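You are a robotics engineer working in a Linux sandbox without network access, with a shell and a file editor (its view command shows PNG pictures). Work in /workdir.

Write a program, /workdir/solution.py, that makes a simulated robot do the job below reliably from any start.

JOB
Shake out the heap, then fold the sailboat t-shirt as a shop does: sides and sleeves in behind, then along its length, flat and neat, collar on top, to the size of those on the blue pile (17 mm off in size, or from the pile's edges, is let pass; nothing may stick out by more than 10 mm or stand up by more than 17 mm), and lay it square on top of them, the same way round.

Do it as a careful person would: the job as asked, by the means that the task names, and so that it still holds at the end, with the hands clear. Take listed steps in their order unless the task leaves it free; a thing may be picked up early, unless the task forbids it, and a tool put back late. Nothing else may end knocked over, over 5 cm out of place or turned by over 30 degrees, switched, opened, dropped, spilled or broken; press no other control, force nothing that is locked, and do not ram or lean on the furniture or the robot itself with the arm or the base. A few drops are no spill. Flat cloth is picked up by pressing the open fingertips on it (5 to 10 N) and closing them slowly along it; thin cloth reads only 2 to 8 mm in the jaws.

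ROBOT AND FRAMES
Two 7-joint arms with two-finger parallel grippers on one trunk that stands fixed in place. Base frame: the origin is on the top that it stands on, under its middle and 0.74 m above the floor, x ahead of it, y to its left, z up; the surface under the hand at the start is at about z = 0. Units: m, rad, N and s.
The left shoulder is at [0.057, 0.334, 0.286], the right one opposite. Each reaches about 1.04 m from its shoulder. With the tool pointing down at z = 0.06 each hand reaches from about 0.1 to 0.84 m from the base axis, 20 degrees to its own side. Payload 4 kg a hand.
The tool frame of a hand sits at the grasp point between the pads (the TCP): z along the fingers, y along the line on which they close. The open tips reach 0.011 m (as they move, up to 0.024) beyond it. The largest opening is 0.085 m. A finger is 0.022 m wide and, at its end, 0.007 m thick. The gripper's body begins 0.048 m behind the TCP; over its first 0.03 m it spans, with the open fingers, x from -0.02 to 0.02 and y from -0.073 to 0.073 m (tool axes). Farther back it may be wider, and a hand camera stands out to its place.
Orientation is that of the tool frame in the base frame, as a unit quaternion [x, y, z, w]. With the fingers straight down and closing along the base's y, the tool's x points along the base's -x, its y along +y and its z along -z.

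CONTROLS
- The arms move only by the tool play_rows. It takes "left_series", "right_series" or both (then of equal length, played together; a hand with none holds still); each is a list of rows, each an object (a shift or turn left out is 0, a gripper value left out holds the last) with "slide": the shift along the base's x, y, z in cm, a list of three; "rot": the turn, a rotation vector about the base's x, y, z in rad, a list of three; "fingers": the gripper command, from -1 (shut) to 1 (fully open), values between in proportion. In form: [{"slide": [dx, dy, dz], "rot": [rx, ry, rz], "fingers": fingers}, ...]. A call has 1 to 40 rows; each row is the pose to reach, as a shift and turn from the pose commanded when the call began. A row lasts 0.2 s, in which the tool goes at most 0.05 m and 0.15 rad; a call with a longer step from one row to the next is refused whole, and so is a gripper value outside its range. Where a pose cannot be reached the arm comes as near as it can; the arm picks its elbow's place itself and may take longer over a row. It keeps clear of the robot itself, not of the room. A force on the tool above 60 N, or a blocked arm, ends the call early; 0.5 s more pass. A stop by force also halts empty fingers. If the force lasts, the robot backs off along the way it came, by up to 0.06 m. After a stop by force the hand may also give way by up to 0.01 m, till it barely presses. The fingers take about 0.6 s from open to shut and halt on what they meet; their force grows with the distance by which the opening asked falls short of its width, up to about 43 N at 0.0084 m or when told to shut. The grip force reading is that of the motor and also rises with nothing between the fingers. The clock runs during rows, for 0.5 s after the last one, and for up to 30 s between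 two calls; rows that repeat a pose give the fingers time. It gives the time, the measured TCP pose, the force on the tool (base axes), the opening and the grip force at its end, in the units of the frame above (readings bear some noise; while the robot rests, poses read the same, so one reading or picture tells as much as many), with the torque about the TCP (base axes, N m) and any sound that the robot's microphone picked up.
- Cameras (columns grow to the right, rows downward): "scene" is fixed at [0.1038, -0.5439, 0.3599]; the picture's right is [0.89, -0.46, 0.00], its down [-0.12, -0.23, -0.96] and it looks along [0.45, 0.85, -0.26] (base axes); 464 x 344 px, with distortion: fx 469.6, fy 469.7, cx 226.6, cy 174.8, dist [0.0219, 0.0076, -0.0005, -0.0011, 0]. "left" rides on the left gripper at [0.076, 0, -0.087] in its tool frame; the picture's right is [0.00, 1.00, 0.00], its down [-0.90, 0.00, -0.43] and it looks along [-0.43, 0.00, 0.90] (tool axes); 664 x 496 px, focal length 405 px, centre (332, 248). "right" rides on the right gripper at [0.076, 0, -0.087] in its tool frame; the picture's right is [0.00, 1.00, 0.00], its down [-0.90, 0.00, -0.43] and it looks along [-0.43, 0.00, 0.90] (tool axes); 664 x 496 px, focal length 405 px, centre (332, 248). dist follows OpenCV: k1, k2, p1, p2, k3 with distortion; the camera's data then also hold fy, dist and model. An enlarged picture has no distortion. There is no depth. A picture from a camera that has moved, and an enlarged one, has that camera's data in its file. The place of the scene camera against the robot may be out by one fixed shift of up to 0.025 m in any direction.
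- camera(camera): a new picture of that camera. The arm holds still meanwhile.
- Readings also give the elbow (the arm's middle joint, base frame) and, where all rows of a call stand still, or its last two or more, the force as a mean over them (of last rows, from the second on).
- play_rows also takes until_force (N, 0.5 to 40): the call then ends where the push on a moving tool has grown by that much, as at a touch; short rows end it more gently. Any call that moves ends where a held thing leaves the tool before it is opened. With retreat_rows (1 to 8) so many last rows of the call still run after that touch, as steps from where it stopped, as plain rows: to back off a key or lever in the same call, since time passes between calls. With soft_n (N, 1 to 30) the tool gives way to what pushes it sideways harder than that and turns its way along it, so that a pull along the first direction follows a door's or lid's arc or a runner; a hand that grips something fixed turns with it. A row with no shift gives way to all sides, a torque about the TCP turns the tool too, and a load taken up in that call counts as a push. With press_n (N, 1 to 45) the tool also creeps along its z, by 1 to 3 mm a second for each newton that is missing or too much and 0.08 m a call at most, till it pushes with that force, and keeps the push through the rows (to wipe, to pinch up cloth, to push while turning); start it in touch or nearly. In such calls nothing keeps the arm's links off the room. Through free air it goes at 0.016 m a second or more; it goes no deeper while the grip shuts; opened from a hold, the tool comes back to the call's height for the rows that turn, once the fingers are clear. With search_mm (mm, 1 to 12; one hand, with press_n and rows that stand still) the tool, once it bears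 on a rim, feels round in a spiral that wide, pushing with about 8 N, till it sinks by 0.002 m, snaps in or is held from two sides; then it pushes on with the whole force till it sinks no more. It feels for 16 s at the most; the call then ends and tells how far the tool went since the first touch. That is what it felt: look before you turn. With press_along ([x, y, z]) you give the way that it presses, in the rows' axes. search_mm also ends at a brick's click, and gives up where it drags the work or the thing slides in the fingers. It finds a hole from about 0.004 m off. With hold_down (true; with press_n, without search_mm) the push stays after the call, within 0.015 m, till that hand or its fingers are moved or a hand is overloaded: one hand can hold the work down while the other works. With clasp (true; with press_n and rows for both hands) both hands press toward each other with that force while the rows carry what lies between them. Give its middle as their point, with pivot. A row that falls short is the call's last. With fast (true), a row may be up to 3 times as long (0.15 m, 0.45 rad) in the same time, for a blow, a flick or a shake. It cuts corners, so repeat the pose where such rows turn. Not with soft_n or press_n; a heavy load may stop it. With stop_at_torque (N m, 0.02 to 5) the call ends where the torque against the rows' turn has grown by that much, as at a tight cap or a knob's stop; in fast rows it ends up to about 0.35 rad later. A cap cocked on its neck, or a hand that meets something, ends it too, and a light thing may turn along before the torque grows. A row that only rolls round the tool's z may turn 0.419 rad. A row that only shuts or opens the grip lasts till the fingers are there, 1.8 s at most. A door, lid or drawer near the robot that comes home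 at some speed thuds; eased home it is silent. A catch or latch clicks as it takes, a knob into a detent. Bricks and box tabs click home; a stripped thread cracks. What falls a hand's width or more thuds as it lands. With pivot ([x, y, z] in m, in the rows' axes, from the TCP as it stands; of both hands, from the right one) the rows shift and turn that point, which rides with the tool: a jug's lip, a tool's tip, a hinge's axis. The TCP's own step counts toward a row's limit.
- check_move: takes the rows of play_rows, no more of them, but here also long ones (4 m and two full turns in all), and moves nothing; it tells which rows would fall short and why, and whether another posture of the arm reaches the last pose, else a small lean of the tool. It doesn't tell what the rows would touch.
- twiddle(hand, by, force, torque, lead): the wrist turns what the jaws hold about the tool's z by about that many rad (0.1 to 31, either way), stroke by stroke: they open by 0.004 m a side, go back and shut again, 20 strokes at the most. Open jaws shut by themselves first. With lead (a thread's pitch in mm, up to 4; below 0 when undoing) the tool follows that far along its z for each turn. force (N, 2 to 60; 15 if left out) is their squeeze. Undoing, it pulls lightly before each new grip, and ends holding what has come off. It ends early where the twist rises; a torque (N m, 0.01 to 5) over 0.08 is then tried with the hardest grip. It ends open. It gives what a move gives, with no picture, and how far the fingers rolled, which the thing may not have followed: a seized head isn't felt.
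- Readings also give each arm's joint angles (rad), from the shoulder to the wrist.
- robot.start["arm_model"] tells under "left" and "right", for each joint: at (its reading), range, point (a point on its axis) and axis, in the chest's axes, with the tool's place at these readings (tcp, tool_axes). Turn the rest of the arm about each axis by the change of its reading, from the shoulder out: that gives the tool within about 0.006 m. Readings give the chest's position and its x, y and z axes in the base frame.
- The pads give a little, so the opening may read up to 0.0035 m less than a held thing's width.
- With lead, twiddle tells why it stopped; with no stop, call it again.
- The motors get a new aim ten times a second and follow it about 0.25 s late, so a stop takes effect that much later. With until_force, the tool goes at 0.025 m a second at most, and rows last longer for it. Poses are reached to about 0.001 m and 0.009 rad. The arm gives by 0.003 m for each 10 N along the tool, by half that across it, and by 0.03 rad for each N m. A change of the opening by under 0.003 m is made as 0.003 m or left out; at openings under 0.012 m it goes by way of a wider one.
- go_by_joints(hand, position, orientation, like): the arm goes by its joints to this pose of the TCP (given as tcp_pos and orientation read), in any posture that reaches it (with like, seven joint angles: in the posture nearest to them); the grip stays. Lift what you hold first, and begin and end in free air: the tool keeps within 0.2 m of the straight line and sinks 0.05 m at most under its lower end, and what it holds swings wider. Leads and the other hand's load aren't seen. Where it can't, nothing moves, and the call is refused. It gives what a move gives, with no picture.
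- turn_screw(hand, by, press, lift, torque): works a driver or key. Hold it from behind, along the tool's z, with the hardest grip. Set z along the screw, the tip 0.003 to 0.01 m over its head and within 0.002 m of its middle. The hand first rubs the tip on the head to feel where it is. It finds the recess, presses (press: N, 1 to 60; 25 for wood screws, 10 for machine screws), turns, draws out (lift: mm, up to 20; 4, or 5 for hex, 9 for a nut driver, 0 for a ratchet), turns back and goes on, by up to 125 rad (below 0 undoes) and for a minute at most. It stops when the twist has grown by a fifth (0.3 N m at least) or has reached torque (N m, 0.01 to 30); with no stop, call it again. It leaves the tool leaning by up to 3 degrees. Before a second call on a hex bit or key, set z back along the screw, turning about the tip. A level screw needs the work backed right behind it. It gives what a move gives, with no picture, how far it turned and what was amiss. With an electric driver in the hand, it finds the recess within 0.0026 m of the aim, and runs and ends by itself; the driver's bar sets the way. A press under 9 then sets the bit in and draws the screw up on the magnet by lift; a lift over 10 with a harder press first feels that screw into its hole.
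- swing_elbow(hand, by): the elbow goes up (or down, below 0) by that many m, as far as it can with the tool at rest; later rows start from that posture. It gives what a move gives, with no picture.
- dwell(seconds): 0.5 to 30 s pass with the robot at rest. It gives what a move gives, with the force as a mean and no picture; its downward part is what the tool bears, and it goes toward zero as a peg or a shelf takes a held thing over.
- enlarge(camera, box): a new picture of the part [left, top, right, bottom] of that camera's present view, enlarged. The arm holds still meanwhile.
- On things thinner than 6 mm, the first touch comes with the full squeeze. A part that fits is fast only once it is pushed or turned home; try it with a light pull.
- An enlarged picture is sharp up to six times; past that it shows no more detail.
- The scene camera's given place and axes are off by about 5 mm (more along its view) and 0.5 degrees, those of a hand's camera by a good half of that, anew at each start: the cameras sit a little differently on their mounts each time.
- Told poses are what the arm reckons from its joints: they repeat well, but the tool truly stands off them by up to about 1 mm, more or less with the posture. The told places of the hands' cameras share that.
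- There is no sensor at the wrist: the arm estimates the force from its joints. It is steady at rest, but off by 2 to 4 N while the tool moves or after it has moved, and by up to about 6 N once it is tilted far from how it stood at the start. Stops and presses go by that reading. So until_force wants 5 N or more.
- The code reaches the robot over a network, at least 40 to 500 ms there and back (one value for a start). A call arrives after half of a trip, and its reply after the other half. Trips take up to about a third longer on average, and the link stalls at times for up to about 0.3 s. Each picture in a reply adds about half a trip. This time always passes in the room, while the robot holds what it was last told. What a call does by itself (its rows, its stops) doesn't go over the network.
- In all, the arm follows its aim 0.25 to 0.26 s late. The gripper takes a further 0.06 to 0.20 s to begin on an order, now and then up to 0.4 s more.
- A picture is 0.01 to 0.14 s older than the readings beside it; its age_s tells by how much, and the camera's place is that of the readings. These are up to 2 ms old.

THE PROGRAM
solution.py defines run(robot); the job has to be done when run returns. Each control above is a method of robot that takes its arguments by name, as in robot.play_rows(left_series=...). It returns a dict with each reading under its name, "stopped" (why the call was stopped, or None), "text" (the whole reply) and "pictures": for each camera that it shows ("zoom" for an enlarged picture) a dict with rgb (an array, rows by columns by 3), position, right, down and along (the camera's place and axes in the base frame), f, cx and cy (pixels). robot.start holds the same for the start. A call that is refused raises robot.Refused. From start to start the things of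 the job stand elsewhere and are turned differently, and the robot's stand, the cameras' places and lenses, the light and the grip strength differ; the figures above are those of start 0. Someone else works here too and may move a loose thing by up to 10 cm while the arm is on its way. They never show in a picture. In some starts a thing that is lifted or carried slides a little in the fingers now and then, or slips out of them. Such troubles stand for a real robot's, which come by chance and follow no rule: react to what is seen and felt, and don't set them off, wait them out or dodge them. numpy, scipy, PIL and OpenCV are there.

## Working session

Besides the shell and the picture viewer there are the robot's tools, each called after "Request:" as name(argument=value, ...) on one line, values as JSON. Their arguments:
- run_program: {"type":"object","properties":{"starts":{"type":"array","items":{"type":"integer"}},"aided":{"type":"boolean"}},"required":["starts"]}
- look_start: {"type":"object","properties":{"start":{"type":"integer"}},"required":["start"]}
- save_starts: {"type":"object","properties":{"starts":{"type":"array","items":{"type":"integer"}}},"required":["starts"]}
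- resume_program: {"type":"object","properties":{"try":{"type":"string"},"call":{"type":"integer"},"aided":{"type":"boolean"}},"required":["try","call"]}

Start 0 reads:
t: 0.0
left_tcp_pos: [0.4065, 0.2133, 0.2735]
left_orientation: [0.002, 1.0, 0.0, 0.001]
left_ft_force: [0.0, 0.0, 0.0]
left_wrist_torque: [0.0, 0.0, 0.0]
left_gripper_width: 0.0851
left_gripper_force: 0.0
left_joint angles: [-0.621, 0.541, -1.433, 1.751, 0.552, 1.346, 2.22]
left_elbow: [0.226, 0.462, 0.6499]
right_tcp_pos: [0.4277, -0.1699, 0.3075]
right_orientation: [0.0, 1.0, 0.0, 0.0]
right_ft_force: [0.0, 0.0, 0.0]
right_wrist_torque: [0.0, 0.0, 0.0]
right_gripper_width: 0.0851
right_gripper_force: 0.0
right_joint angles: [-0.162, 0.321, -0.775, 1.573, 0.229, 1.342, 2.501]
right_elbow: [0.1851, -0.358, 0.687]
chest position: [-0.0001, 0.0002, 0.2856]
chest axes: [[1.0, 0.0, 0.0], [0.0, 1.0, 0.0], [0.0, 0.0, 1.0]]
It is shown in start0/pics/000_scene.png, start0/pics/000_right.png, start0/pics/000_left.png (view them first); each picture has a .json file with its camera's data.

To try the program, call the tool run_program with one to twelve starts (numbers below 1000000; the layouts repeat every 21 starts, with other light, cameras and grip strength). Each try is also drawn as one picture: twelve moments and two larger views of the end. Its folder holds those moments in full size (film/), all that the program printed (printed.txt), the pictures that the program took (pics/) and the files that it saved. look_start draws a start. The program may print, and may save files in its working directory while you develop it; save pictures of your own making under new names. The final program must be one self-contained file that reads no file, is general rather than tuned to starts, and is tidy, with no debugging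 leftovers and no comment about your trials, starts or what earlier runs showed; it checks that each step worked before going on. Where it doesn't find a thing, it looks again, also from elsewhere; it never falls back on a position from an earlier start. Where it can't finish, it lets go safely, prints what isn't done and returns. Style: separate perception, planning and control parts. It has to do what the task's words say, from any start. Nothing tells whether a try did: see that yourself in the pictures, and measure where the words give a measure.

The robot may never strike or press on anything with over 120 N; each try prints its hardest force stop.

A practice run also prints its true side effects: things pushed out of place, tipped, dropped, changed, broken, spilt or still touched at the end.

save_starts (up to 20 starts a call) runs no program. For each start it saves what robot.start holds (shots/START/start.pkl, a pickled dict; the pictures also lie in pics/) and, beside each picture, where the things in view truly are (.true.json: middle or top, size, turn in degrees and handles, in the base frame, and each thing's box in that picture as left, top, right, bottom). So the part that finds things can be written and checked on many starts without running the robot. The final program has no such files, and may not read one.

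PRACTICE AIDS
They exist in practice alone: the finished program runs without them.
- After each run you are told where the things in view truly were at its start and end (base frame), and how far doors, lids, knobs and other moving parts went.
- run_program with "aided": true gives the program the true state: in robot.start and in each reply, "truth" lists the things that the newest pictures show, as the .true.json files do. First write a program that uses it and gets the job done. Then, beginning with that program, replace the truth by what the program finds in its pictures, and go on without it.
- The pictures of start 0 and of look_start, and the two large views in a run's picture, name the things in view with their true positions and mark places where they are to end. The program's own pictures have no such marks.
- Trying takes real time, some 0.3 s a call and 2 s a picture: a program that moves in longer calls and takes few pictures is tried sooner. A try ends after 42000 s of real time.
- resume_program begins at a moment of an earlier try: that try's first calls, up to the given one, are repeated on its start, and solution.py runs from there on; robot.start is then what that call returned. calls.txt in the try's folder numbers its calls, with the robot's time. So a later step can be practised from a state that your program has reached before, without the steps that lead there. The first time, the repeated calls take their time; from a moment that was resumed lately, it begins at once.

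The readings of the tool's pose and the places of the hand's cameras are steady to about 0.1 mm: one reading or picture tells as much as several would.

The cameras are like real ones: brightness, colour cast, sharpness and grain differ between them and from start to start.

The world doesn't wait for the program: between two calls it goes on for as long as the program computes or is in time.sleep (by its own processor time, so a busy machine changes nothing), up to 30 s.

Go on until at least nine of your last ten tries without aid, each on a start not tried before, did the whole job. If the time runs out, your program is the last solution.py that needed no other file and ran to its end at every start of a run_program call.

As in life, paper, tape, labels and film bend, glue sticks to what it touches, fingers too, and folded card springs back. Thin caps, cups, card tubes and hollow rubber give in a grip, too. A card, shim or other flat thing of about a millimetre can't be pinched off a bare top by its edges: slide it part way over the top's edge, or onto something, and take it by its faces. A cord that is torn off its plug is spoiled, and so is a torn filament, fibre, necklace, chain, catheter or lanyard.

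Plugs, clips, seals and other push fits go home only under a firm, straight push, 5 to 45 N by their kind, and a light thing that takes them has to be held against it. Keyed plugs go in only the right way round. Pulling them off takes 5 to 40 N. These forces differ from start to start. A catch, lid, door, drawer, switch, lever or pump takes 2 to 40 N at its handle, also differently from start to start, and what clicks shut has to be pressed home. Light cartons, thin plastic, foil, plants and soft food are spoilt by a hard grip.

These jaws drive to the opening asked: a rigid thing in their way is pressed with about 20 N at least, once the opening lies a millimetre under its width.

```bash
cd /workdir; ls -laR . | head -50; cat start0/pics/*.json; nproc; free -g; python3 -V; pip list 2>/dev/null
```

```text
.:
total 16
drwxr-xr-x  4 agent agent 4096 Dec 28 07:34 .
drwxr-xr-x 22 root  root  4096 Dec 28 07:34 ..
drwxr-xr-x  2 agent agent 4096 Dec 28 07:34 pics
drwxr-xr-x  3 agent agent 4096 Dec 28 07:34 start0

./pics:
total 8
drwxr-xr-x 2 agent agent 4096 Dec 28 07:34 .
drwxr-xr-x 4 agent agent 4096 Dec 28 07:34 ..

./start0:
total 12
drwxr-xr-x 3 agent agent 4096 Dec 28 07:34 .
drwxr-xr-x 4 agent agent 4096 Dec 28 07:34 ..
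drwxr-xr-x 2 agent agent 4096 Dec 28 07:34 pics

./start0/pics:
total 992
drwxr-xr-x 2 agent agent   4096 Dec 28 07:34 .
drwxr-xr-x 3 agent agent   4096 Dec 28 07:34 ..
-rw-r--r-- 1 agent agent    195 Jan  1  1970 000_left.json
-rw-r--r-- 1 agent agent 376972 Jan  1  1970 000_left.png
-rw-r--r-- 1 agent agent    196 Jan  1  1970 000_right.json
-rw-r--r-- 1 agent agent 363740 Jan  1  1970 000_right.png
-rw-r--r-- 1 agent agent    277 Jan  1  1970 000_scene.json
-rw-r--r-- 1 agent agent 246401 Jan  1  1970 000_scene.png
{"position": [0.3302, 0.2143, 0.3605], "right": [0.0021, 1.0, 0.0003], "down": [0.9026, -0.002, 0.4307], "along": [0.4307, -0.0006, -0.9026], "f": 404.7, "cx": 332.0, "cy": 248.0, "age_s": 0.044}{"position": [0.3516, -0.1696, 0.3939], "right": [-0.0008, 1.0, 0.0002], "down": [0.9027, 0.0006, 0.4303], "along": [0.4303, 0.0006, -0.9027], "f": 404.7, "cx": 332.0, "cy": 248.0, "age_s": 0.048}{"position": [0.1038, -0.5439, 0.3599], "right": [0.8859, -0.464, 0.0], "down": [-0.1229, -0.2346, -0.9643], "along": [0.4474, 0.8542, -0.2648], "f": 469.6, "cx": 226.6, "cy": 174.8, "fy": 469.7, "dist": [0.0219, 0.0076, -0.0005, -0.0011, 0], "model": "radial", "age_s": 0.053}2
               total        used        free      shared  buff/cache   available
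Mem:               3           0           3           0           0           3
Swap:              0           0           0
Python 3.13.15
```

View /workdir/start0/pics/000_scene.png

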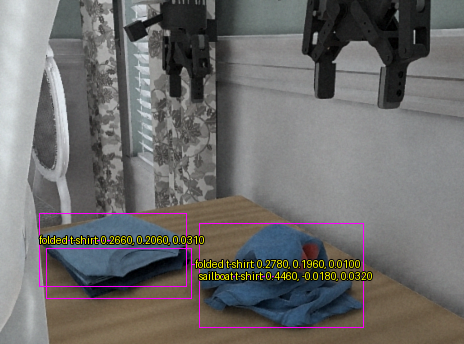

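View /workdir/start0/pics/000_left.png

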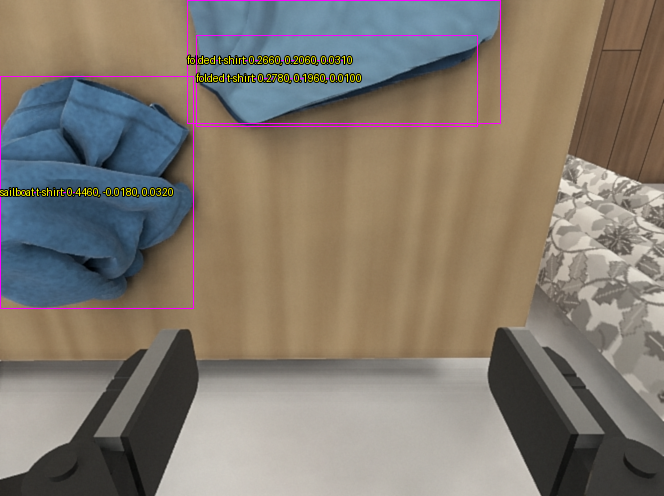

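View /workdir/start0/pics/000_right.png

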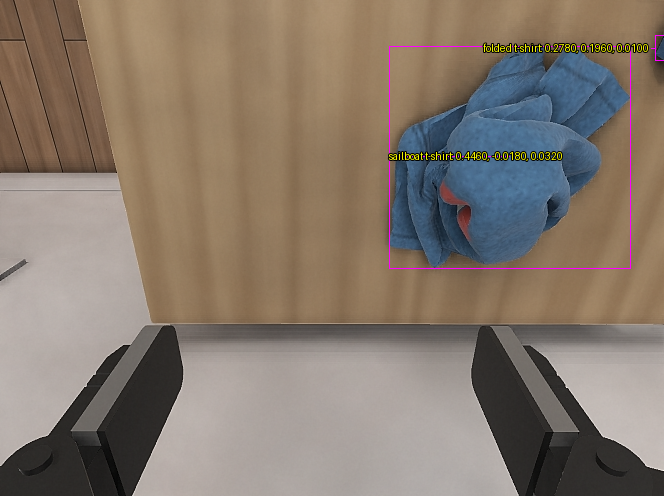

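Request:
save_starts(starts=[0,1,2,3,4,5,6,7,8,9,10,11,12,13,14,15,16,17,18,19])

```text
shots/0: start.pkl, pics/000_scene.true.json, pics/000_right.true.json, pics/000_left.true.json
shots/1: start.pkl, pics/000_scene.true.json, pics/000_right.true.json, pics/000_left.true.json
shots/2: start.pkl, pics/000_scene.true.json, pics/000_right.true.json, pics/000_left.true.json
shots/3: start.pkl, pics/000_scene.true.json, pics/000_right.true.json, pics/000_left.true.json
shots/4: start.pkl, pics/000_scene.true.json, pics/000_right.true.json, pics/000_left.true.json
shots/5: start.pkl, pics/000_scene.true.json, pics/000_right.true.json, pics/000_left.true.json
shots/6: start.pkl, pics/000_scene.true.json, pics/000_right.true.json, pics/000_left.true.json
shots/7: start.pkl, pics/000_scene.true.json, pics/000_right.true.json, pics/000_left.true.json
shots/8: start.pkl, pics/000_scene.true.json, pics/000_right.true.json, pics/000_left.true.json
shots/9: start.pkl, pics/000_scene.true.json, pics/000_right.true.json, pics/000_left.true.json
shots/10: start.pkl, pics/000_scene.true.json, pics/000_right.true.json, pics/000_left.true.json
shots/11: start.pkl, pics/000_scene.true.json, pics/000_right.true.json, pics/000_left.true.json
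shots/12: start.pkl, pics/000_scene.true.json, pics/000_right.true.json, pics/000_left.true.json
shots/13: start.pkl, pics/000_scene.true.json, pics/000_right.true.json, pics/000_left.true.json
shots/14: start.pkl, pics/000_scene.true.json, pics/000_right.true.json, pics/000_left.true.json
shots/15: start.pkl, pics/000_scene.true.json, pics/000_right.true.json, pics/000_left.true.json
shots/16: start.pkl, pics/000_scene.true.json, pics/000_right.true.json, pics/000_left.true.json
shots/17: start.pkl, pics/000_scene.true.json, pics/000_right.true.json, pics/000_left.true.json
shots/18: start.pkl, pics/000_scene.true.json, pics/000_right.true.json, pics/000_left.true.json
shots/19: start.pkl, pics/000_scene.true.json, pics/000_right.true.json, pics/000_left.true.json
```

```bash
cd /workdir; python3 -c "
import numpy, scipy, cv2, PIL
print(numpy.__version__, scipy.__version__, cv2.__version__, PIL.__version__)"; python3 -c "import matplotlib" ; python3 -c "import torch"; python3 -c "import sklearn"; which gcc g++ cc; python3 -c "help('modules')" 2>/dev/null | head -80
```

```text
2.3.5 1.16.1 4.12.0 12.3.0

Please wait a moment while I gather a list of all available modules...

OpenGL              _stat               fcntl               readline
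PIL                 _statistics         filecmp             reprlib
__future__          _string             fileinput           resource
__hello__           _strptime           fnmatch             rlcompleter
__phello__          _struct             fractions           robot_link
_abc                _suggestions        fsspec              runpy
_aix_support        _symtable           ftplib              sched
_android_support    _sysconfig          functools           scipy
_apple_support      _sysconfigdata__linux_x86_64-linux-gnu gc                  secrets
_ast                _testbuffer         genericpath         select
_asyncio            _testcapi           getopt              selectors
_bisect             _testclinic         getpass             shelve
_blake2             _testclinic_limited gettext             shlex
_bz2                _testexternalinspection glfw                shutil
_codecs             _testimportmultiple glob                signal
_codecs_cn          _testinternalcapi   graphlib            site
_codecs_hk          _testlimitedcapi    grp                 smtplib
_codecs_iso2022     _testmultiphase     gzip                socket
_codecs_jp          _testsinglephase    hashlib             socketserver
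_codecs_kr          _thread             heapq               sqlite3
_codecs_tw          _threading_local    hmac                sre_compile
_collections        _tokenize           html                sre_constants
_collections_abc    _tracemalloc        http                sre_parse
_colorize           _typing             idlelib             ssl
_compat_pickle      _uuid               imaplib             stat
_compression        _warnings           importlib           statistics
_contextvars        _weakref            importlib_resources string
_csv                _weakrefset         inspect             stringprep
_ctypes             _xxtestfuzz         io                  struct
_ctypes_test        _zoneinfo           ipaddress           subprocess
_curses             abc                 itertools           symtable
_curses_panel       absl                json                sys
_datetime           antigravity         keyword             sysconfig
_dbm                argparse            linecache           syslog
_decimal            array               locale              tabnanny
_elementtree        ast                 logging             tarfile
_functools          asyncio             lzma                tempfile
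_gdbm               atexit              mailbox             termios
_hashlib            base64              marshal             test
_heapq              bdb                 math                textwrap
_imp                binascii            mimetypes           this
_interpchannels     bisect              mmap                threading
_interpqueues       builtins            modulefinder        time
_interpreters       bz2                 mujoco              timeit
_io                 cProfile            multiprocessing     tkinter
_ios_support        calendar            netrc               token
_json               cmath               ntpath              tokenize
_locale             cmd                 nturl2path          tomllib
_lsprof             code                numbers             trace
_lzma               codecs              numpy               traceback
_markupbase         codeop              opcode              tracemalloc
_md5                collections         operator            tty
_multibytecodec     colorsys            optparse            turtle
_multiprocessing    compileall          os                  turtledemo
_opcode             concurrent          pathlib             types
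_opcode_metadata    configparser        pdb                 typing
_operator           contextlib          pickle              typing_extensions
_osx_support        contextvars         pickletools         unicodedata
_pickle             copy                pkgutil             unittest
_posixshmem         copyreg             platform            urllib
_posixsubprocess    csv                 plistlib            uuid
_py_abc             ctypes              poplib              venv
_pydatetime         curses              posix               warnings
_pydecimal          cv2                 posixpath           wave
_pyio               dataclasses         pprint              weakref
_pylong             datetime            profile             webbrowser
_pyrepl             dbm                 pstats              wsgiref
_queue              decimal             pty                 xml
_random             difflib             pwd                 xmlrpc
_sha1               dis                 py_compile          xxlimited
_sha2               doctest             pyclbr              xxlimited_35
_sha3               email               pydoc               xxsubtype
_signal             encodings           pydoc_data          zipapp
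_sitebuiltins       ensurepip           pyexpat             zipfile
_socket             enum                queue               zipimport
_sqlite3            errno               quopri              zipp
_sre                etils               random              zlibTraceback (most recent call last):
  File "<string>", line 1, in <module>
    import matplotlib
ModuleNotFoundError: No module named 'matplotlib'
Traceback (most recent call last):
  File "<string>", line 1, in <module>
    import torch
ModuleNotFoundError: No module named 'torch'
Traceback (most recent call last):
  File "<string>", line 1, in <module>
    import sklearn
ModuleNotFoundError: No module named 'sklearn'
which: no gcc in (/usr/local/sbin:/usr/local/bin:/usr/sbin:/usr/bin:/sbin:/bin)
which: no g++ in (/usr/local/sbin:/usr/local/bin:/usr/sbin:/usr/bin:/sbin:/bin)
which: no cc in (/usr/local/sbin:/usr/local/bin:/usr/sbin:/usr/bin:/sbin:/bin)
```

```bash
cd /workdir; ls shots/0 shots/0/pics; cat shots/0/pics/000_scene.true.json; echo; for i in $(seq 0 19); do python3 - <<EOF
import json
seen={}
for c in ['scene','left','right']:
    d=json.load(open('shots/$i/pics/000_%s.true.json'%c))
    L = d if isinstance(d,list) else d.get('things',d)
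    for t in L:
        k=json.dumps({a:b for a,b in t.items() if a!='box'})
        seen[k]=1
print($i)
for k in seen: print('   ',k)
EOF
done
python3 - <<EOF
import pickle
d=pickle.load(open('shots/0/start.pkl','rb'))
for k,v in d.items():
    if k=='pictures':
        for c,p in v.items(): print(c,{a:(b if a!='rgb' else b.shape) for a,b in p.items()})
    else: print(k,v)
EOF
```

```text
shots/0:
pics
start.pkl

shots/0/pics:
000_left.json
000_left.png
000_left.true.json
000_right.json
000_right.png
000_right.true.json
000_scene.json
000_scene.png
000_scene.true.json
{"time_s": 0.0, "things": [{"name": "sailboat t-shirt", "centre": [0.446, -0.018, 0.032], "corners": [[0.384, 0.093, 0.008], [0.342, 0.014, 0.002], [0.529, -0.107, 0.003], [0.553, -0.056, 0.004]], "top_z": 0.111, "own_corners": [[0.524, -0.003, 0.001], [0.453, -0.02, 0.001], [0.385, 0.074, 0.001], [0.51, -0.087, 0.001]], "lies_open": 0.21, "neck": [0.36, -0.006, 0.005], "box": [199, 223, 363, 327]}, {"name": "folded t-shirt", "centre": [0.266, 0.206, 0.031], "size": [0.189, 0.229, 0.021], "yaw": -165.0, "tilt": 0, "foot_top_z": [0.021, 0.042], "box": [39, 213, 186, 286]}, {"name": "folded t-shirt", "centre": [0.278, 0.196, 0.01], "size": [0.189, 0.229, 0.021], "yaw": -168.0, "tilt": 0, "foot_top_z": [-0.002, 0.022], "box": [46, 248, 191, 298]}]}
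0
    {"name": "sailboat t-shirt", "centre": [0.446, -0.018, 0.032], "corners": [[0.384, 0.093, 0.008], [0.342, 0.014, 0.002], [0.529, -0.107, 0.003], [0.553, -0.056, 0.004]], "top_z": 0.111, "own_corners": [[0.524, -0.003, 0.001], [0.453, -0.02, 0.001], [0.385, 0.074, 0.001], [0.51, -0.087, 0.001]], "lies_open": 0.21, "neck": [0.36, -0.006, 0.005]}
    {"name": "folded t-shirt", "centre": [0.266, 0.206, 0.031], "size": [0.189, 0.229, 0.021], "yaw": -165.0, "tilt": 0, "foot_top_z": [0.021, 0.042]}
    {"name": "folded t-shirt", "centre": [0.278, 0.196, 0.01], "size": [0.189, 0.229, 0.021], "yaw": -168.0, "tilt": 0, "foot_top_z": [-0.002, 0.022]}
1
    {"name": "sailboat t-shirt", "centre": [0.372, -0.062, 0.032], "corners": [[0.339, 0.061, 0.008], [0.279, -0.006, 0.002], [0.43, -0.169, 0.003], [0.465, -0.125, 0.004]], "top_z": 0.111, "own_corners": [[0.451, -0.067, 0.001], [0.378, -0.066, 0.001], [0.335, 0.042, 0.001], [0.417, -0.145, 0.001]], "lies_open": 0.21, "neck": [0.292, -0.029, 0.005]}
    {"name": "folded t-shirt", "centre": [0.321, 0.262, 0.031], "size": [0.189, 0.229, 0.021], "yaw": -176.0, "tilt": 0, "foot_top_z": [0.021, 0.042]}
    {"name": "folded t-shirt", "centre": [0.328, 0.25, 0.01], "size": [0.189, 0.229, 0.021], "yaw": -179.0, "tilt": 0, "foot_top_z": [-0.002, 0.022]}
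2
    {"name": "sailboat t-shirt", "centre": [0.579, -0.032, 0.032], "corners": [[0.548, 0.092, 0.008], [0.487, 0.026, 0.002], [0.635, -0.14, 0.003], [0.671, -0.097, 0.004]], "top_z": 0.111, "own_corners": [[0.658, -0.039, 0.001], [0.585, -0.036, 0.001], [0.544, 0.073, 0.001], [0.622, -0.116, 0.001]], "lies_open": 0.21, "neck": [0.499, 0.003, 0.005]}
    {"name": "folded t-shirt", "centre": [0.35, 0.158, 0.031], "size": [0.189, 0.229, 0.021], "yaw": 153.0, "tilt": 0, "foot_top_z": [0.021, 0.042]}
    {"name": "folded t-shirt", "centre": [0.354, 0.149, 0.01], "size": [0.189, 0.229, 0.021], "yaw": 151.0, "tilt": 0, "foot_top_z": [-0.002, 0.022]}
3
    {"name": "sailboat t-shirt", "centre": [0.602, -0.077, 0.032], "corners": [[0.554, 0.04, 0.008], [0.503, -0.033, 0.002], [0.673, -0.176, 0.003], [0.703, -0.128, 0.004]], "top_z": 0.111, "own_corners": [[0.681, -0.073, 0.001], [0.609, -0.081, 0.001], [0.552, 0.021, 0.001], [0.657, -0.154, 0.001]], "lies_open": 0.21, "neck": [0.518, -0.055, 0.005]}
    {"name": "folded t-shirt", "centre": [0.394, 0.252, 0.031], "size": [0.189, 0.229, 0.021], "yaw": -166.0, "tilt": 0, "foot_top_z": [0.021, 0.042]}
    {"name": "folded t-shirt", "centre": [0.406, 0.242, 0.01], "size": [0.189, 0.229, 0.021], "yaw": -169.0, "tilt": 0, "foot_top_z": [-0.002, 0.022]}
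4
    {"name": "sailboat t-shirt", "centre": [0.443, -0.03, 0.032], "corners": [[0.372, 0.076, 0.008], [0.337, -0.007, 0.002], [0.533, -0.112, 0.004], [0.552, -0.058, 0.004]], "top_z": 0.111, "own_corners": [[0.52, -0.009, 0.001], [0.45, -0.032, 0.001], [0.374, 0.056, 0.001], [0.513, -0.094, 0.001]], "lies_open": 0.21, "neck": [0.356, -0.025, 0.005]}
    {"name": "folded t-shirt", "centre": [0.259, 0.216, 0.031], "size": [0.189, 0.229, 0.021], "yaw": -169.0, "tilt": 0, "foot_top_z": [0.021, 0.042]}
    {"name": "folded t-shirt", "centre": [0.272, 0.206, 0.01], "size": [0.189, 0.229, 0.021], "yaw": -171.0, "tilt": 0, "foot_top_z": [-0.002, 0.022]}
5
    {"name": "sailboat t-shirt", "centre": [0.294, -0.326, 0.032], "corners": [[0.362, -0.219, 0.008], [0.272, -0.22, 0.002], [0.255, -0.442, 0.003], [0.312, -0.438, 0.004]], "top_z": 0.111, "own_corners": [[0.344, -0.388, 0.001], [0.295, -0.334, 0.001], [0.346, -0.228, 0.001], [0.264, -0.415, 0.001]], "lies_open": 0.21, "neck": [0.264, -0.245, 0.005]}
    {"name": "folded t-shirt", "centre": [0.256, -0.073, 0.031], "size": [0.189, 0.229, 0.021], "yaw": 130.0, "tilt": 0, "foot_top_z": [0.021, 0.042]}
    {"name": "folded t-shirt", "centre": [0.247, -0.078, 0.01], "size": [0.189, 0.229, 0.021], "yaw": 128.0, "tilt": 0, "foot_top_z": [-0.002, 0.022]}
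6
    {"name": "sailboat t-shirt", "centre": [0.361, -0.025, 0.032], "corners": [[0.322, 0.096, 0.008], [0.266, 0.026, 0.002], [0.425, -0.129, 0.003], [0.458, -0.083, 0.004]], "top_z": 0.111, "own_corners": [[0.441, -0.026, 0.001], [0.368, -0.029, 0.001], [0.319, 0.077, 0.001], [0.411, -0.106, 0.001]], "lies_open": 0.2, "neck": [0.279, 0.003, 0.005]}
    {"name": "folded t-shirt", "centre": [0.257, 0.268, 0.031], "size": [0.189, 0.229, 0.021], "yaw": 177.0, "tilt": 0, "foot_top_z": [0.021, 0.042]}
7
    {"name": "sailboat t-shirt", "centre": [0.598, -0.029, 0.032], "corners": [[0.571, 0.096, 0.008], [0.508, 0.031, 0.002], [0.652, -0.139, 0.003], [0.689, -0.096, 0.004]], "top_z": 0.111, "own_corners": [[0.677, -0.038, 0.001], [0.605, -0.033, 0.001], [0.566, 0.077, 0.001], [0.64, -0.114, 0.001]], "lies_open": 0.21, "neck": [0.52, 0.008, 0.005]}
    {"name": "folded t-shirt", "centre": [0.345, 0.228, 0.031], "size": [0.189, 0.229, 0.021], "yaw": 158.0, "tilt": 0, "foot_top_z": [0.021, 0.042]}
    {"name": "folded t-shirt", "centre": [0.35, 0.219, 0.01], "size": [0.189, 0.229, 0.021], "yaw": 155.0, "tilt": 0, "foot_top_z": [-0.002, 0.022]}
8
    {"name": "sailboat t-shirt", "centre": [0.635, -0.042, 0.032], "corners": [[0.635, 0.086, 0.008], [0.56, 0.037, 0.002], [0.663, -0.16, 0.003], [0.709, -0.127, 0.004]], "top_z": 0.111, "own_corners": [[0.71, -0.067, 0.001], [0.64, -0.047, 0.001], [0.626, 0.069, 0.001], [0.657, -0.133, 0.001]], "lies_open": 0.21, "neck": [0.566, 0.011, 0.005]}
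    {"name": "folded t-shirt", "centre": [0.487, 0.206, 0.031], "size": [0.189, 0.229, 0.021], "yaw": -179.0, "tilt": 0, "foot_top_z": [0.021, 0.042]}
    {"name": "folded t-shirt", "centre": [0.491, 0.196, 0.01], "size": [0.189, 0.229, 0.021], "yaw": 178.0, "tilt": 0, "foot_top_z": [-0.002, 0.022]}
9
    {"name": "sailboat t-shirt", "centre": [0.536, -0.044, 0.032], "corners": [[0.47, 0.065, 0.008], [0.431, -0.016, 0.002], [0.621, -0.131, 0.003], [0.643, -0.078, 0.004]], "top_z": 0.111, "own_corners": [[0.613, -0.027, 0.001], [0.543, -0.046, 0.001], [0.471, 0.046, 0.001], [0.602, -0.111, 0.001]], "lies_open": 0.2, "neck": [0.449, -0.034, 0.005]}
    {"name": "folded t-shirt", "centre": [0.375, 0.197, 0.031], "size": [0.189, 0.229, 0.021], "yaw": 176.0, "tilt": 0, "foot_top_z": [0.021, 0.042]}
    {"name": "folded t-shirt", "centre": [0.374, 0.187, 0.01], "size": [0.189, 0.229, 0.021], "yaw": 174.0, "tilt": 0, "foot_top_z": [-0.002, 0.022]}
10
    {"name": "sailboat t-shirt", "centre": [0.381, -0.313, 0.032], "corners": [[0.42, -0.191, 0.008], [0.333, -0.216, 0.002], [0.373, -0.434, 0.003], [0.427, -0.416, 0.004]], "top_z": 0.111, "own_corners": [[0.445, -0.36, 0.001], [0.384, -0.32, 0.001], [0.406, -0.205, 0.001], [0.375, -0.407, 0.001]], "lies_open": 0.2, "neck": [0.331, -0.242, 0.005]}
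    {"name": "folded t-shirt", "centre": [0.535, -0.015, 0.031], "size": [0.189, 0.229, 0.021], "yaw": 131.0, "tilt": 0, "foot_top_z": [0.021, 0.042]}
    {"name": "folded t-shirt", "centre": [0.528, -0.021, 0.01], "size": [0.189, 0.229, 0.021], "yaw": 128.0, "tilt": 0, "foot_top_z": [-0.002, 0.022]}
11
    {"name": "sailboat t-shirt", "centre": [0.464, -0.034, 0.032], "corners": [[0.424, 0.086, 0.008], [0.368, 0.015, 0.002], [0.53, -0.137, 0.003], [0.562, -0.091, 0.004]], "top_z": 0.111, "own_corners": [[0.544, -0.034, 0.001], [0.471, -0.038, 0.001], [0.421, 0.067, 0.001], [0.515, -0.114, 0.001]], "lies_open": 0.21, "neck": [0.382, -0.007, 0.005]}
    {"name": "folded t-shirt", "centre": [0.314, 0.26, 0.031], "size": [0.189, 0.229, 0.021], "yaw": -173.0, "tilt": 0, "foot_top_z": [0.021, 0.042]}
    {"name": "folded t-shirt", "centre": [0.324, 0.249, 0.01], "size": [0.189, 0.229, 0.021], "yaw": -175.0, "tilt": 0, "foot_top_z": [-0.002, 0.022]}
12
    {"name": "sailboat t-shirt", "centre": [0.646, -0.05, 0.032], "corners": [[0.604, 0.07, 0.008], [0.549, -0.001, 0.002], [0.711, -0.153, 0.003], [0.744, -0.106, 0.004]], "top_z": 0.111, "own_corners": [[0.725, -0.05, 0.001], [0.652, -0.054, 0.001], [0.601, 0.051, 0.001], [0.696, -0.13, 0.001]], "lies_open": 0.21, "neck": [0.563, -0.023, 0.005]}
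    {"name": "folded t-shirt", "centre": [0.521, 0.256, 0.031], "size": [0.189, 0.229, 0.021], "yaw": -174.0, "tilt": 0, "foot_top_z": [0.021, 0.042]}
    {"name": "folded t-shirt", "centre": [0.529, 0.244, 0.01], "size": [0.189, 0.229, 0.021], "yaw": -177.0, "tilt": 0, "foot_top_z": [-0.002, 0.022]}
13
    {"name": "sailboat t-shirt", "centre": [0.507, -0.057, 0.032], "corners": [[0.483, 0.068, 0.008], [0.419, 0.006, 0.002], [0.558, -0.168, 0.003], [0.596, -0.126, 0.004]], "top_z": 0.111, "own_corners": [[0.586, -0.067, 0.001], [0.513, -0.061, 0.001], [0.478, 0.05, 0.001], [0.546, -0.143, 0.001]], "lies_open": 0.21, "neck": [0.429, -0.018, 0.005]}
    {"name": "folded t-shirt", "centre": [0.292, 0.247, 0.031], "size": [0.189, 0.229, 0.021], "yaw": -165.0, "tilt": 0, "foot_top_z": [0.021, 0.042]}
    {"name": "folded t-shirt", "centre": [0.304, 0.237, 0.01], "size": [0.189, 0.229, 0.021], "yaw": -168.0, "tilt": 0, "foot_top_z": [-0.002, 0.022]}
14
    {"name": "sailboat t-shirt", "centre": [0.5, -0.03, 0.032], "corners": [[0.43, 0.076, 0.008], [0.394, -0.006, 0.002], [0.589, -0.113, 0.004], [0.609, -0.06, 0.004]], "top_z": 0.111, "own_corners": [[0.577, -0.01, 0.001], [0.507, -0.032, 0.001], [0.432, 0.057, 0.001], [0.569, -0.094, 0.001]], "lies_open": 0.2, "neck": [0.413, -0.024, 0.005]}
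    {"name": "folded t-shirt", "centre": [0.246, 0.138, 0.031], "size": [0.189, 0.229, 0.021], "yaw": -152.0, "tilt": 0, "foot_top_z": [0.021, 0.042]}
    {"name": "folded t-shirt", "centre": [0.25, 0.132, 0.01], "size": [0.189, 0.229, 0.021], "yaw": -155.0, "tilt": 0, "foot_top_z": [-0.002, 0.022]}
15
    {"name": "sailboat t-shirt", "centre": [0.644, -0.038, 0.032], "corners": [[0.594, 0.078, 0.008], [0.544, 0.003, 0.002], [0.718, -0.136, 0.003], [0.746, -0.087, 0.004]], "top_z": 0.111, "own_corners": [[0.723, -0.032, 0.001], [0.651, -0.042, 0.001], [0.592, 0.059, 0.001], [0.701, -0.114, 0.001]], "lies_open": 0.2, "neck": [0.56, -0.018, 0.005]}
    {"name": "folded t-shirt", "centre": [0.441, 0.162, 0.031], "size": [0.189, 0.229, 0.021], "yaw": -169.0, "tilt": 0, "foot_top_z": [0.021, 0.042]}
    {"name": "folded t-shirt", "centre": [0.453, 0.151, 0.01], "size": [0.189, 0.229, 0.021], "yaw": -172.0, "tilt": 0, "foot_top_z": [-0.002, 0.022]}
16
    {"name": "sailboat t-shirt", "centre": [0.382, -0.281, 0.032], "corners": [[0.395, -0.155, 0.008], [0.315, -0.195, 0.002], [0.398, -0.402, 0.004], [0.447, -0.373, 0.004]], "top_z": 0.111, "own_corners": [[0.454, -0.314, 0.001], [0.386, -0.287, 0.001], [0.385, -0.171, 0.001], [0.394, -0.375, 0.001]], "lies_open": 0.21, "neck": [0.319, -0.221, 0.005]}
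    {"name": "folded t-shirt", "centre": [0.496, 0.022, 0.031], "size": [0.189, 0.229, 0.021], "yaw": 144.0, "tilt": 0, "foot_top_z": [0.021, 0.042]}
    {"name": "folded t-shirt", "centre": [0.496, 0.006, 0.01], "size": [0.189, 0.229, 0.021], "yaw": 142.0, "tilt": 0, "foot_top_z": [-0.002, 0.022]}
17
    {"name": "sailboat t-shirt", "centre": [0.275, -0.418, 0.032], "corners": [[0.394, -0.374, 0.008], [0.322, -0.32, 0.002], [0.173, -0.485, 0.003], [0.22, -0.517, 0.004]], "top_z": 0.111, "own_corners": [[0.276, -0.497, 0.001], [0.271, -0.424, 0.001], [0.375, -0.372, 0.001], [0.196, -0.47, 0.001]], "lies_open": 0.21, "neck": [0.301, -0.335, 0.005]}
    {"name": "folded t-shirt", "centre": [0.571, -0.204, 0.031], "size": [0.189, 0.229, 0.021], "yaw": 97.0, "tilt": 0, "foot_top_z": [0.021, 0.042]}
    {"name": "folded t-shirt", "centre": [0.56, -0.213, 0.01], "size": [0.189, 0.229, 0.021], "yaw": 94.0, "tilt": 0, "foot_top_z": [-0.002, 0.022]}
18
    {"name": "sailboat t-shirt", "centre": [0.62, -0.055, 0.032], "corners": [[0.568, 0.061, 0.008], [0.52, -0.015, 0.002], [0.695, -0.152, 0.003], [0.723, -0.103, 0.004]], "top_z": 0.111, "own_corners": [[0.699, -0.048, 0.001], [0.627, -0.059, 0.001], [0.567, 0.041, 0.001], [0.678, -0.13, 0.001]], "lies_open": 0.21, "neck": [0.536, -0.036, 0.005]}
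    {"name": "folded t-shirt", "centre": [0.437, 0.267, 0.031], "size": [0.189, 0.229, 0.021], "yaw": 176.0, "tilt": 0, "foot_top_z": [0.021, 0.042]}
    {"name": "folded t-shirt", "centre": [0.436, 0.257, 0.01], "size": [0.189, 0.229, 0.021], "yaw": 173.0, "tilt": 0, "foot_top_z": [-0.002, 0.022]}
19
    {"name": "sailboat t-shirt", "centre": [0.478, 0.224, 0.032], "corners": [[0.365, 0.284, 0.008], [0.373, 0.194, 0.002], [0.596, 0.194, 0.004], [0.587, 0.25, 0.004]], "top_z": 0.111, "own_corners": [[0.535, 0.278, 0.001], [0.485, 0.226, 0.001], [0.376, 0.268, 0.001], [0.569, 0.2, 0.001]], "lies_open": 0.21, "neck": [0.399, 0.188, 0.005]}
    {"name": "folded t-shirt", "centre": [0.21, 0.199, 0.031], "size": [0.189, 0.229, 0.021], "yaw": -144.0, "tilt": 0, "foot_top_z": [0.021, 0.042]}
    {"name": "folded t-shirt", "centre": [0.214, 0.19, 0.01], "size": [0.189, 0.229, 0.021], "yaw": -147.0, "tilt": 0, "foot_top_z": [-0.002, 0.022]}
stopped None
text t: 0.0
left_tcp_pos: [0.4065, 0.2133, 0.2735]
left_orientation: [0.002, 1.0, 0.0, 0.001]
left_ft_force: [0.0, 0.0, 0.0]
left_wrist_torque: [0.0, 0.0, 0.0]
left_gripper_width: 0.0851
left_gripper_force: 0.0
left_joint angles: [-0.621, 0.541, -1.433, 1.751, 0.552, 1.346, 2.22]
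left_elbow: [0.226, 0.462, 0.6499]
right_tcp_pos: [0.4277, -0.1699, 0.3075]
right_orientation: [0.0, 1.0, 0.0, 0.0]
right_ft_force: [0.0, 0.0, 0.0]
right_wrist_torque: [0.0, 0.0, 0.0]
right_gripper_width: 0.0851
right_gripper_force: 0.0
right_joint angles: [-0.162, 0.321, -0.775, 1.573, 0.229, 1.342, 2.501]
right_elbow: [0.1851, -0.358, 0.687]
chest position: [-0.0001, 0.0002, 0.2856]
chest axes: [[1.0, 0.0, 0.0], [0.0, 1.0, 0.0], [0.0, 0.0, 1.0]]
t 0.0
left_tcp_pos [0.4065, 0.2133, 0.2735]
left_orientation [0.002, 1.0, 0.0, 0.001]
left_ft_force [0.0, 0.0, 0.0]
left_wrist_torque [0.0, 0.0, 0.0]
left_gripper_width 0.0851
left_gripper_force 0.0
left_joint angles [-0.621, 0.541, -1.433, 1.751, 0.552, 1.346, 2.22]
left_elbow [0.226, 0.462, 0.6499]
right_tcp_pos [0.4277, -0.1699, 0.3075]
right_orientation [0.0, 1.0, 0.0, 0.0]
right_ft_force [0.0, 0.0, 0.0]
right_wrist_torque [0.0, 0.0, 0.0]
right_gripper_width 0.0851
right_gripper_force 0.0
right_joint angles [-0.162, 0.321, -0.775, 1.573, 0.229, 1.342, 2.501]
right_elbow [0.1851, -0.358, 0.687]
chest position [-0.0001, 0.0002, 0.2856]
chest axes [[1.0, 0.0, 0.0], [0.0, 1.0, 0.0], [0.0, 0.0, 1.0]]
scene {'position': array([ 0.1038, -0.5439,  0.3599]), 'right': array([ 0.8859, -0.464 ,  0.    ]), 'down': array([-0.1229, -0.2346, -0.9643]), 'along': array([ 0.4474,  0.8542, -0.2648]), 'f': 469.6, 'cx': 226.6, 'cy': 174.8, 'fy': 469.7, 'dist': array([ 0.0219,  0.0076, -0.0005, -0.0011,  0.    ]), 'model': 'radial', 'age_s': 0.053, 'rgb': (344, 464, 3)}
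right {'position': array([ 0.3516, -0.1696,  0.3939]), 'right': array([-8.e-04,  1.e+00,  2.e-04]), 'down': array([9.027e-01, 6.000e-04, 4.303e-01]), 'along': array([ 4.303e-01,  6.000e-04, -9.027e-01]), 'f': 404.7, 'cx': 332.0, 'cy': 248.0, 'age_s': 0.048, 'rgb': (496, 664, 3)}
left {'position': array([0.3302, 0.2143, 0.3605]), 'right': array([2.1e-03, 1.0e+00, 3.0e-04]), 'down': array([ 0.9026, -0.002 ,  0.4307]), 'along': array([ 4.307e-01, -6.000e-04, -9.026e-01]), 'f': 404.7, 'cx': 332.0, 'cy': 248.0, 'age_s': 0.044, 'rgb': (496, 664, 3)}
arm_model {'left': {'at': [-0.62221, 0.54175, -1.43309, 1.74987, 0.55205, 1.34547, 2.22023], 'range': [[-3.05433, 3.05433], [-2.19911, 2.19911], [-3.05433, 3.05433], [0.03491, 2.53073], [-3.05433, 3.05433], [-2.04204, 2.04204], [-3.05433, 3.05433]], 'point': [[0.06, 0.33, -0.1283], [0.0569, 0.3344, 0.0], [0.1413, 0.4028, 0.1803], [0.2256, 0.4621, 0.3638], [0.3441, 0.2961, 0.3207], [0.4062, 0.2136, 0.2972], [0.4063, 0.2134, 0.1297]], 'axis': [[0.0, 0.0, -1.0], [-0.5828, 0.8126, 0.0], [0.419, 0.3005, 0.8568], [0.6096, 0.6062, -0.5108], [0.5875, -0.7781, -0.2224], [0.7981, 0.6025, 0.0006], [0.0012, -0.0005, -1.0]], 'slides': [False, False, False, False, False, False, False], 'tcp': [0.4065, 0.2133, -0.0123], 'tool_axes': [[-1.0, 0.0028, -0.0012], [0.0028, 1.0, -0.0005], [0.0012, -0.0005, -1.0]]}, 'right': {'at': [-0.16197, 0.32027, -0.7751, 1.57219, 0.22899, 1.34251, 2.50175], 'range': [[-3.05433, 3.05433], [-2.19911, 2.19911], [-3.05433, 3.05433], [0.03491, 2.53073], [-3.05433, 3.05433], [-2.04204, 2.04204], [-3.05433, 3.05433]], 'point': [[0.06, -0.33, -0.1283], [0.0591, -0.3353, 0.0], [0.1235, -0.3523, 0.1997], [0.1854, -0.3578, 0.4008], [0.3449, -0.2314, 0.3551], [0.4276, -0.1697, 0.3311], [0.4275, -0.1697, 0.1636]], 'axis': [[0.0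, 0.0, 1.0], [0.1612, 0.9869, 0.0], [-0.3108, 0.0508, -0.9491], [-0.5403, 0.8121, 0.2203], [-0.7816, -0.5813, 0.2262], [-0.597, 0.8023, -0.0009], [-0.0005, 0.0007, 1.0]], 'slides': [False, False, False, False, False, False, False], 'tcp': [0.4276, -0.1698, 0.0216], 'tool_axes': [[-1.0, 0.0001, -0.0005], [0.0001, 1.0, -0.0007], [0.0005, -0.0007, -1.0]]}}
```

```bash
cd /workdir; mkdir -p dev view; cat > dev/sheet.py <<'EOF'
import sys, cv2, numpy as np
def sheet(ims, cols, w=None, labels=None):
    if w:
        ims=[cv2.resize(i,(w,int(i.shape[0]*w/i.shape[1])),interpolation=cv2.INTER_AREA) for i in ims]
    H=max(i.shape[0] for i in ims); W=max(i.shape[1] for i in ims)
    rows=(len(ims)+cols-1)//cols
    out=np.zeros((rows*H,cols*W,3),np.uint8)
    for k,i in enumerate(ims):
        if i.ndim==2: i=cv2.cvtColor(i,cv2.COLOR_GRAY2BGR)
        r,c=divmod(k,cols); out[r*H:r*H+i.shape[0],c*W:c*W+i.shape[1]]=i
        if labels: cv2.putText(out,str(labels[k]),(c*W+3,r*H+14),0,0.5,(0,255,255),1,cv2.LINE_AA)
    return out
if __name__=='__main__':
    out=sys.argv[1]; cols=int(sys.argv[2]); w=int(sys.argv[3]); fs=sys.argv[4:]
    cv2.imwrite(out,sheet([cv2.imread(f) for f in fs],cols,w,['/'.join(f.split('/')[-3:])[-28:] for f in fs]))
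EOF
python3 dev/sheet.py view/s.png 5 380 $(for i in $(seq 0 19); do echo shots/$i/pics/000_scene.png; done); python3 dev/sheet.py view/l.png 5 380 $(for i in $(seq 0 19); do echo shots/$i/pics/000_left.png; done); python3 dev/sheet.py view/r.png 5 380 $(for i in $(seq 0 19); do echo shots/$i/pics/000_right.png; done)
```

```text
(no output)
```

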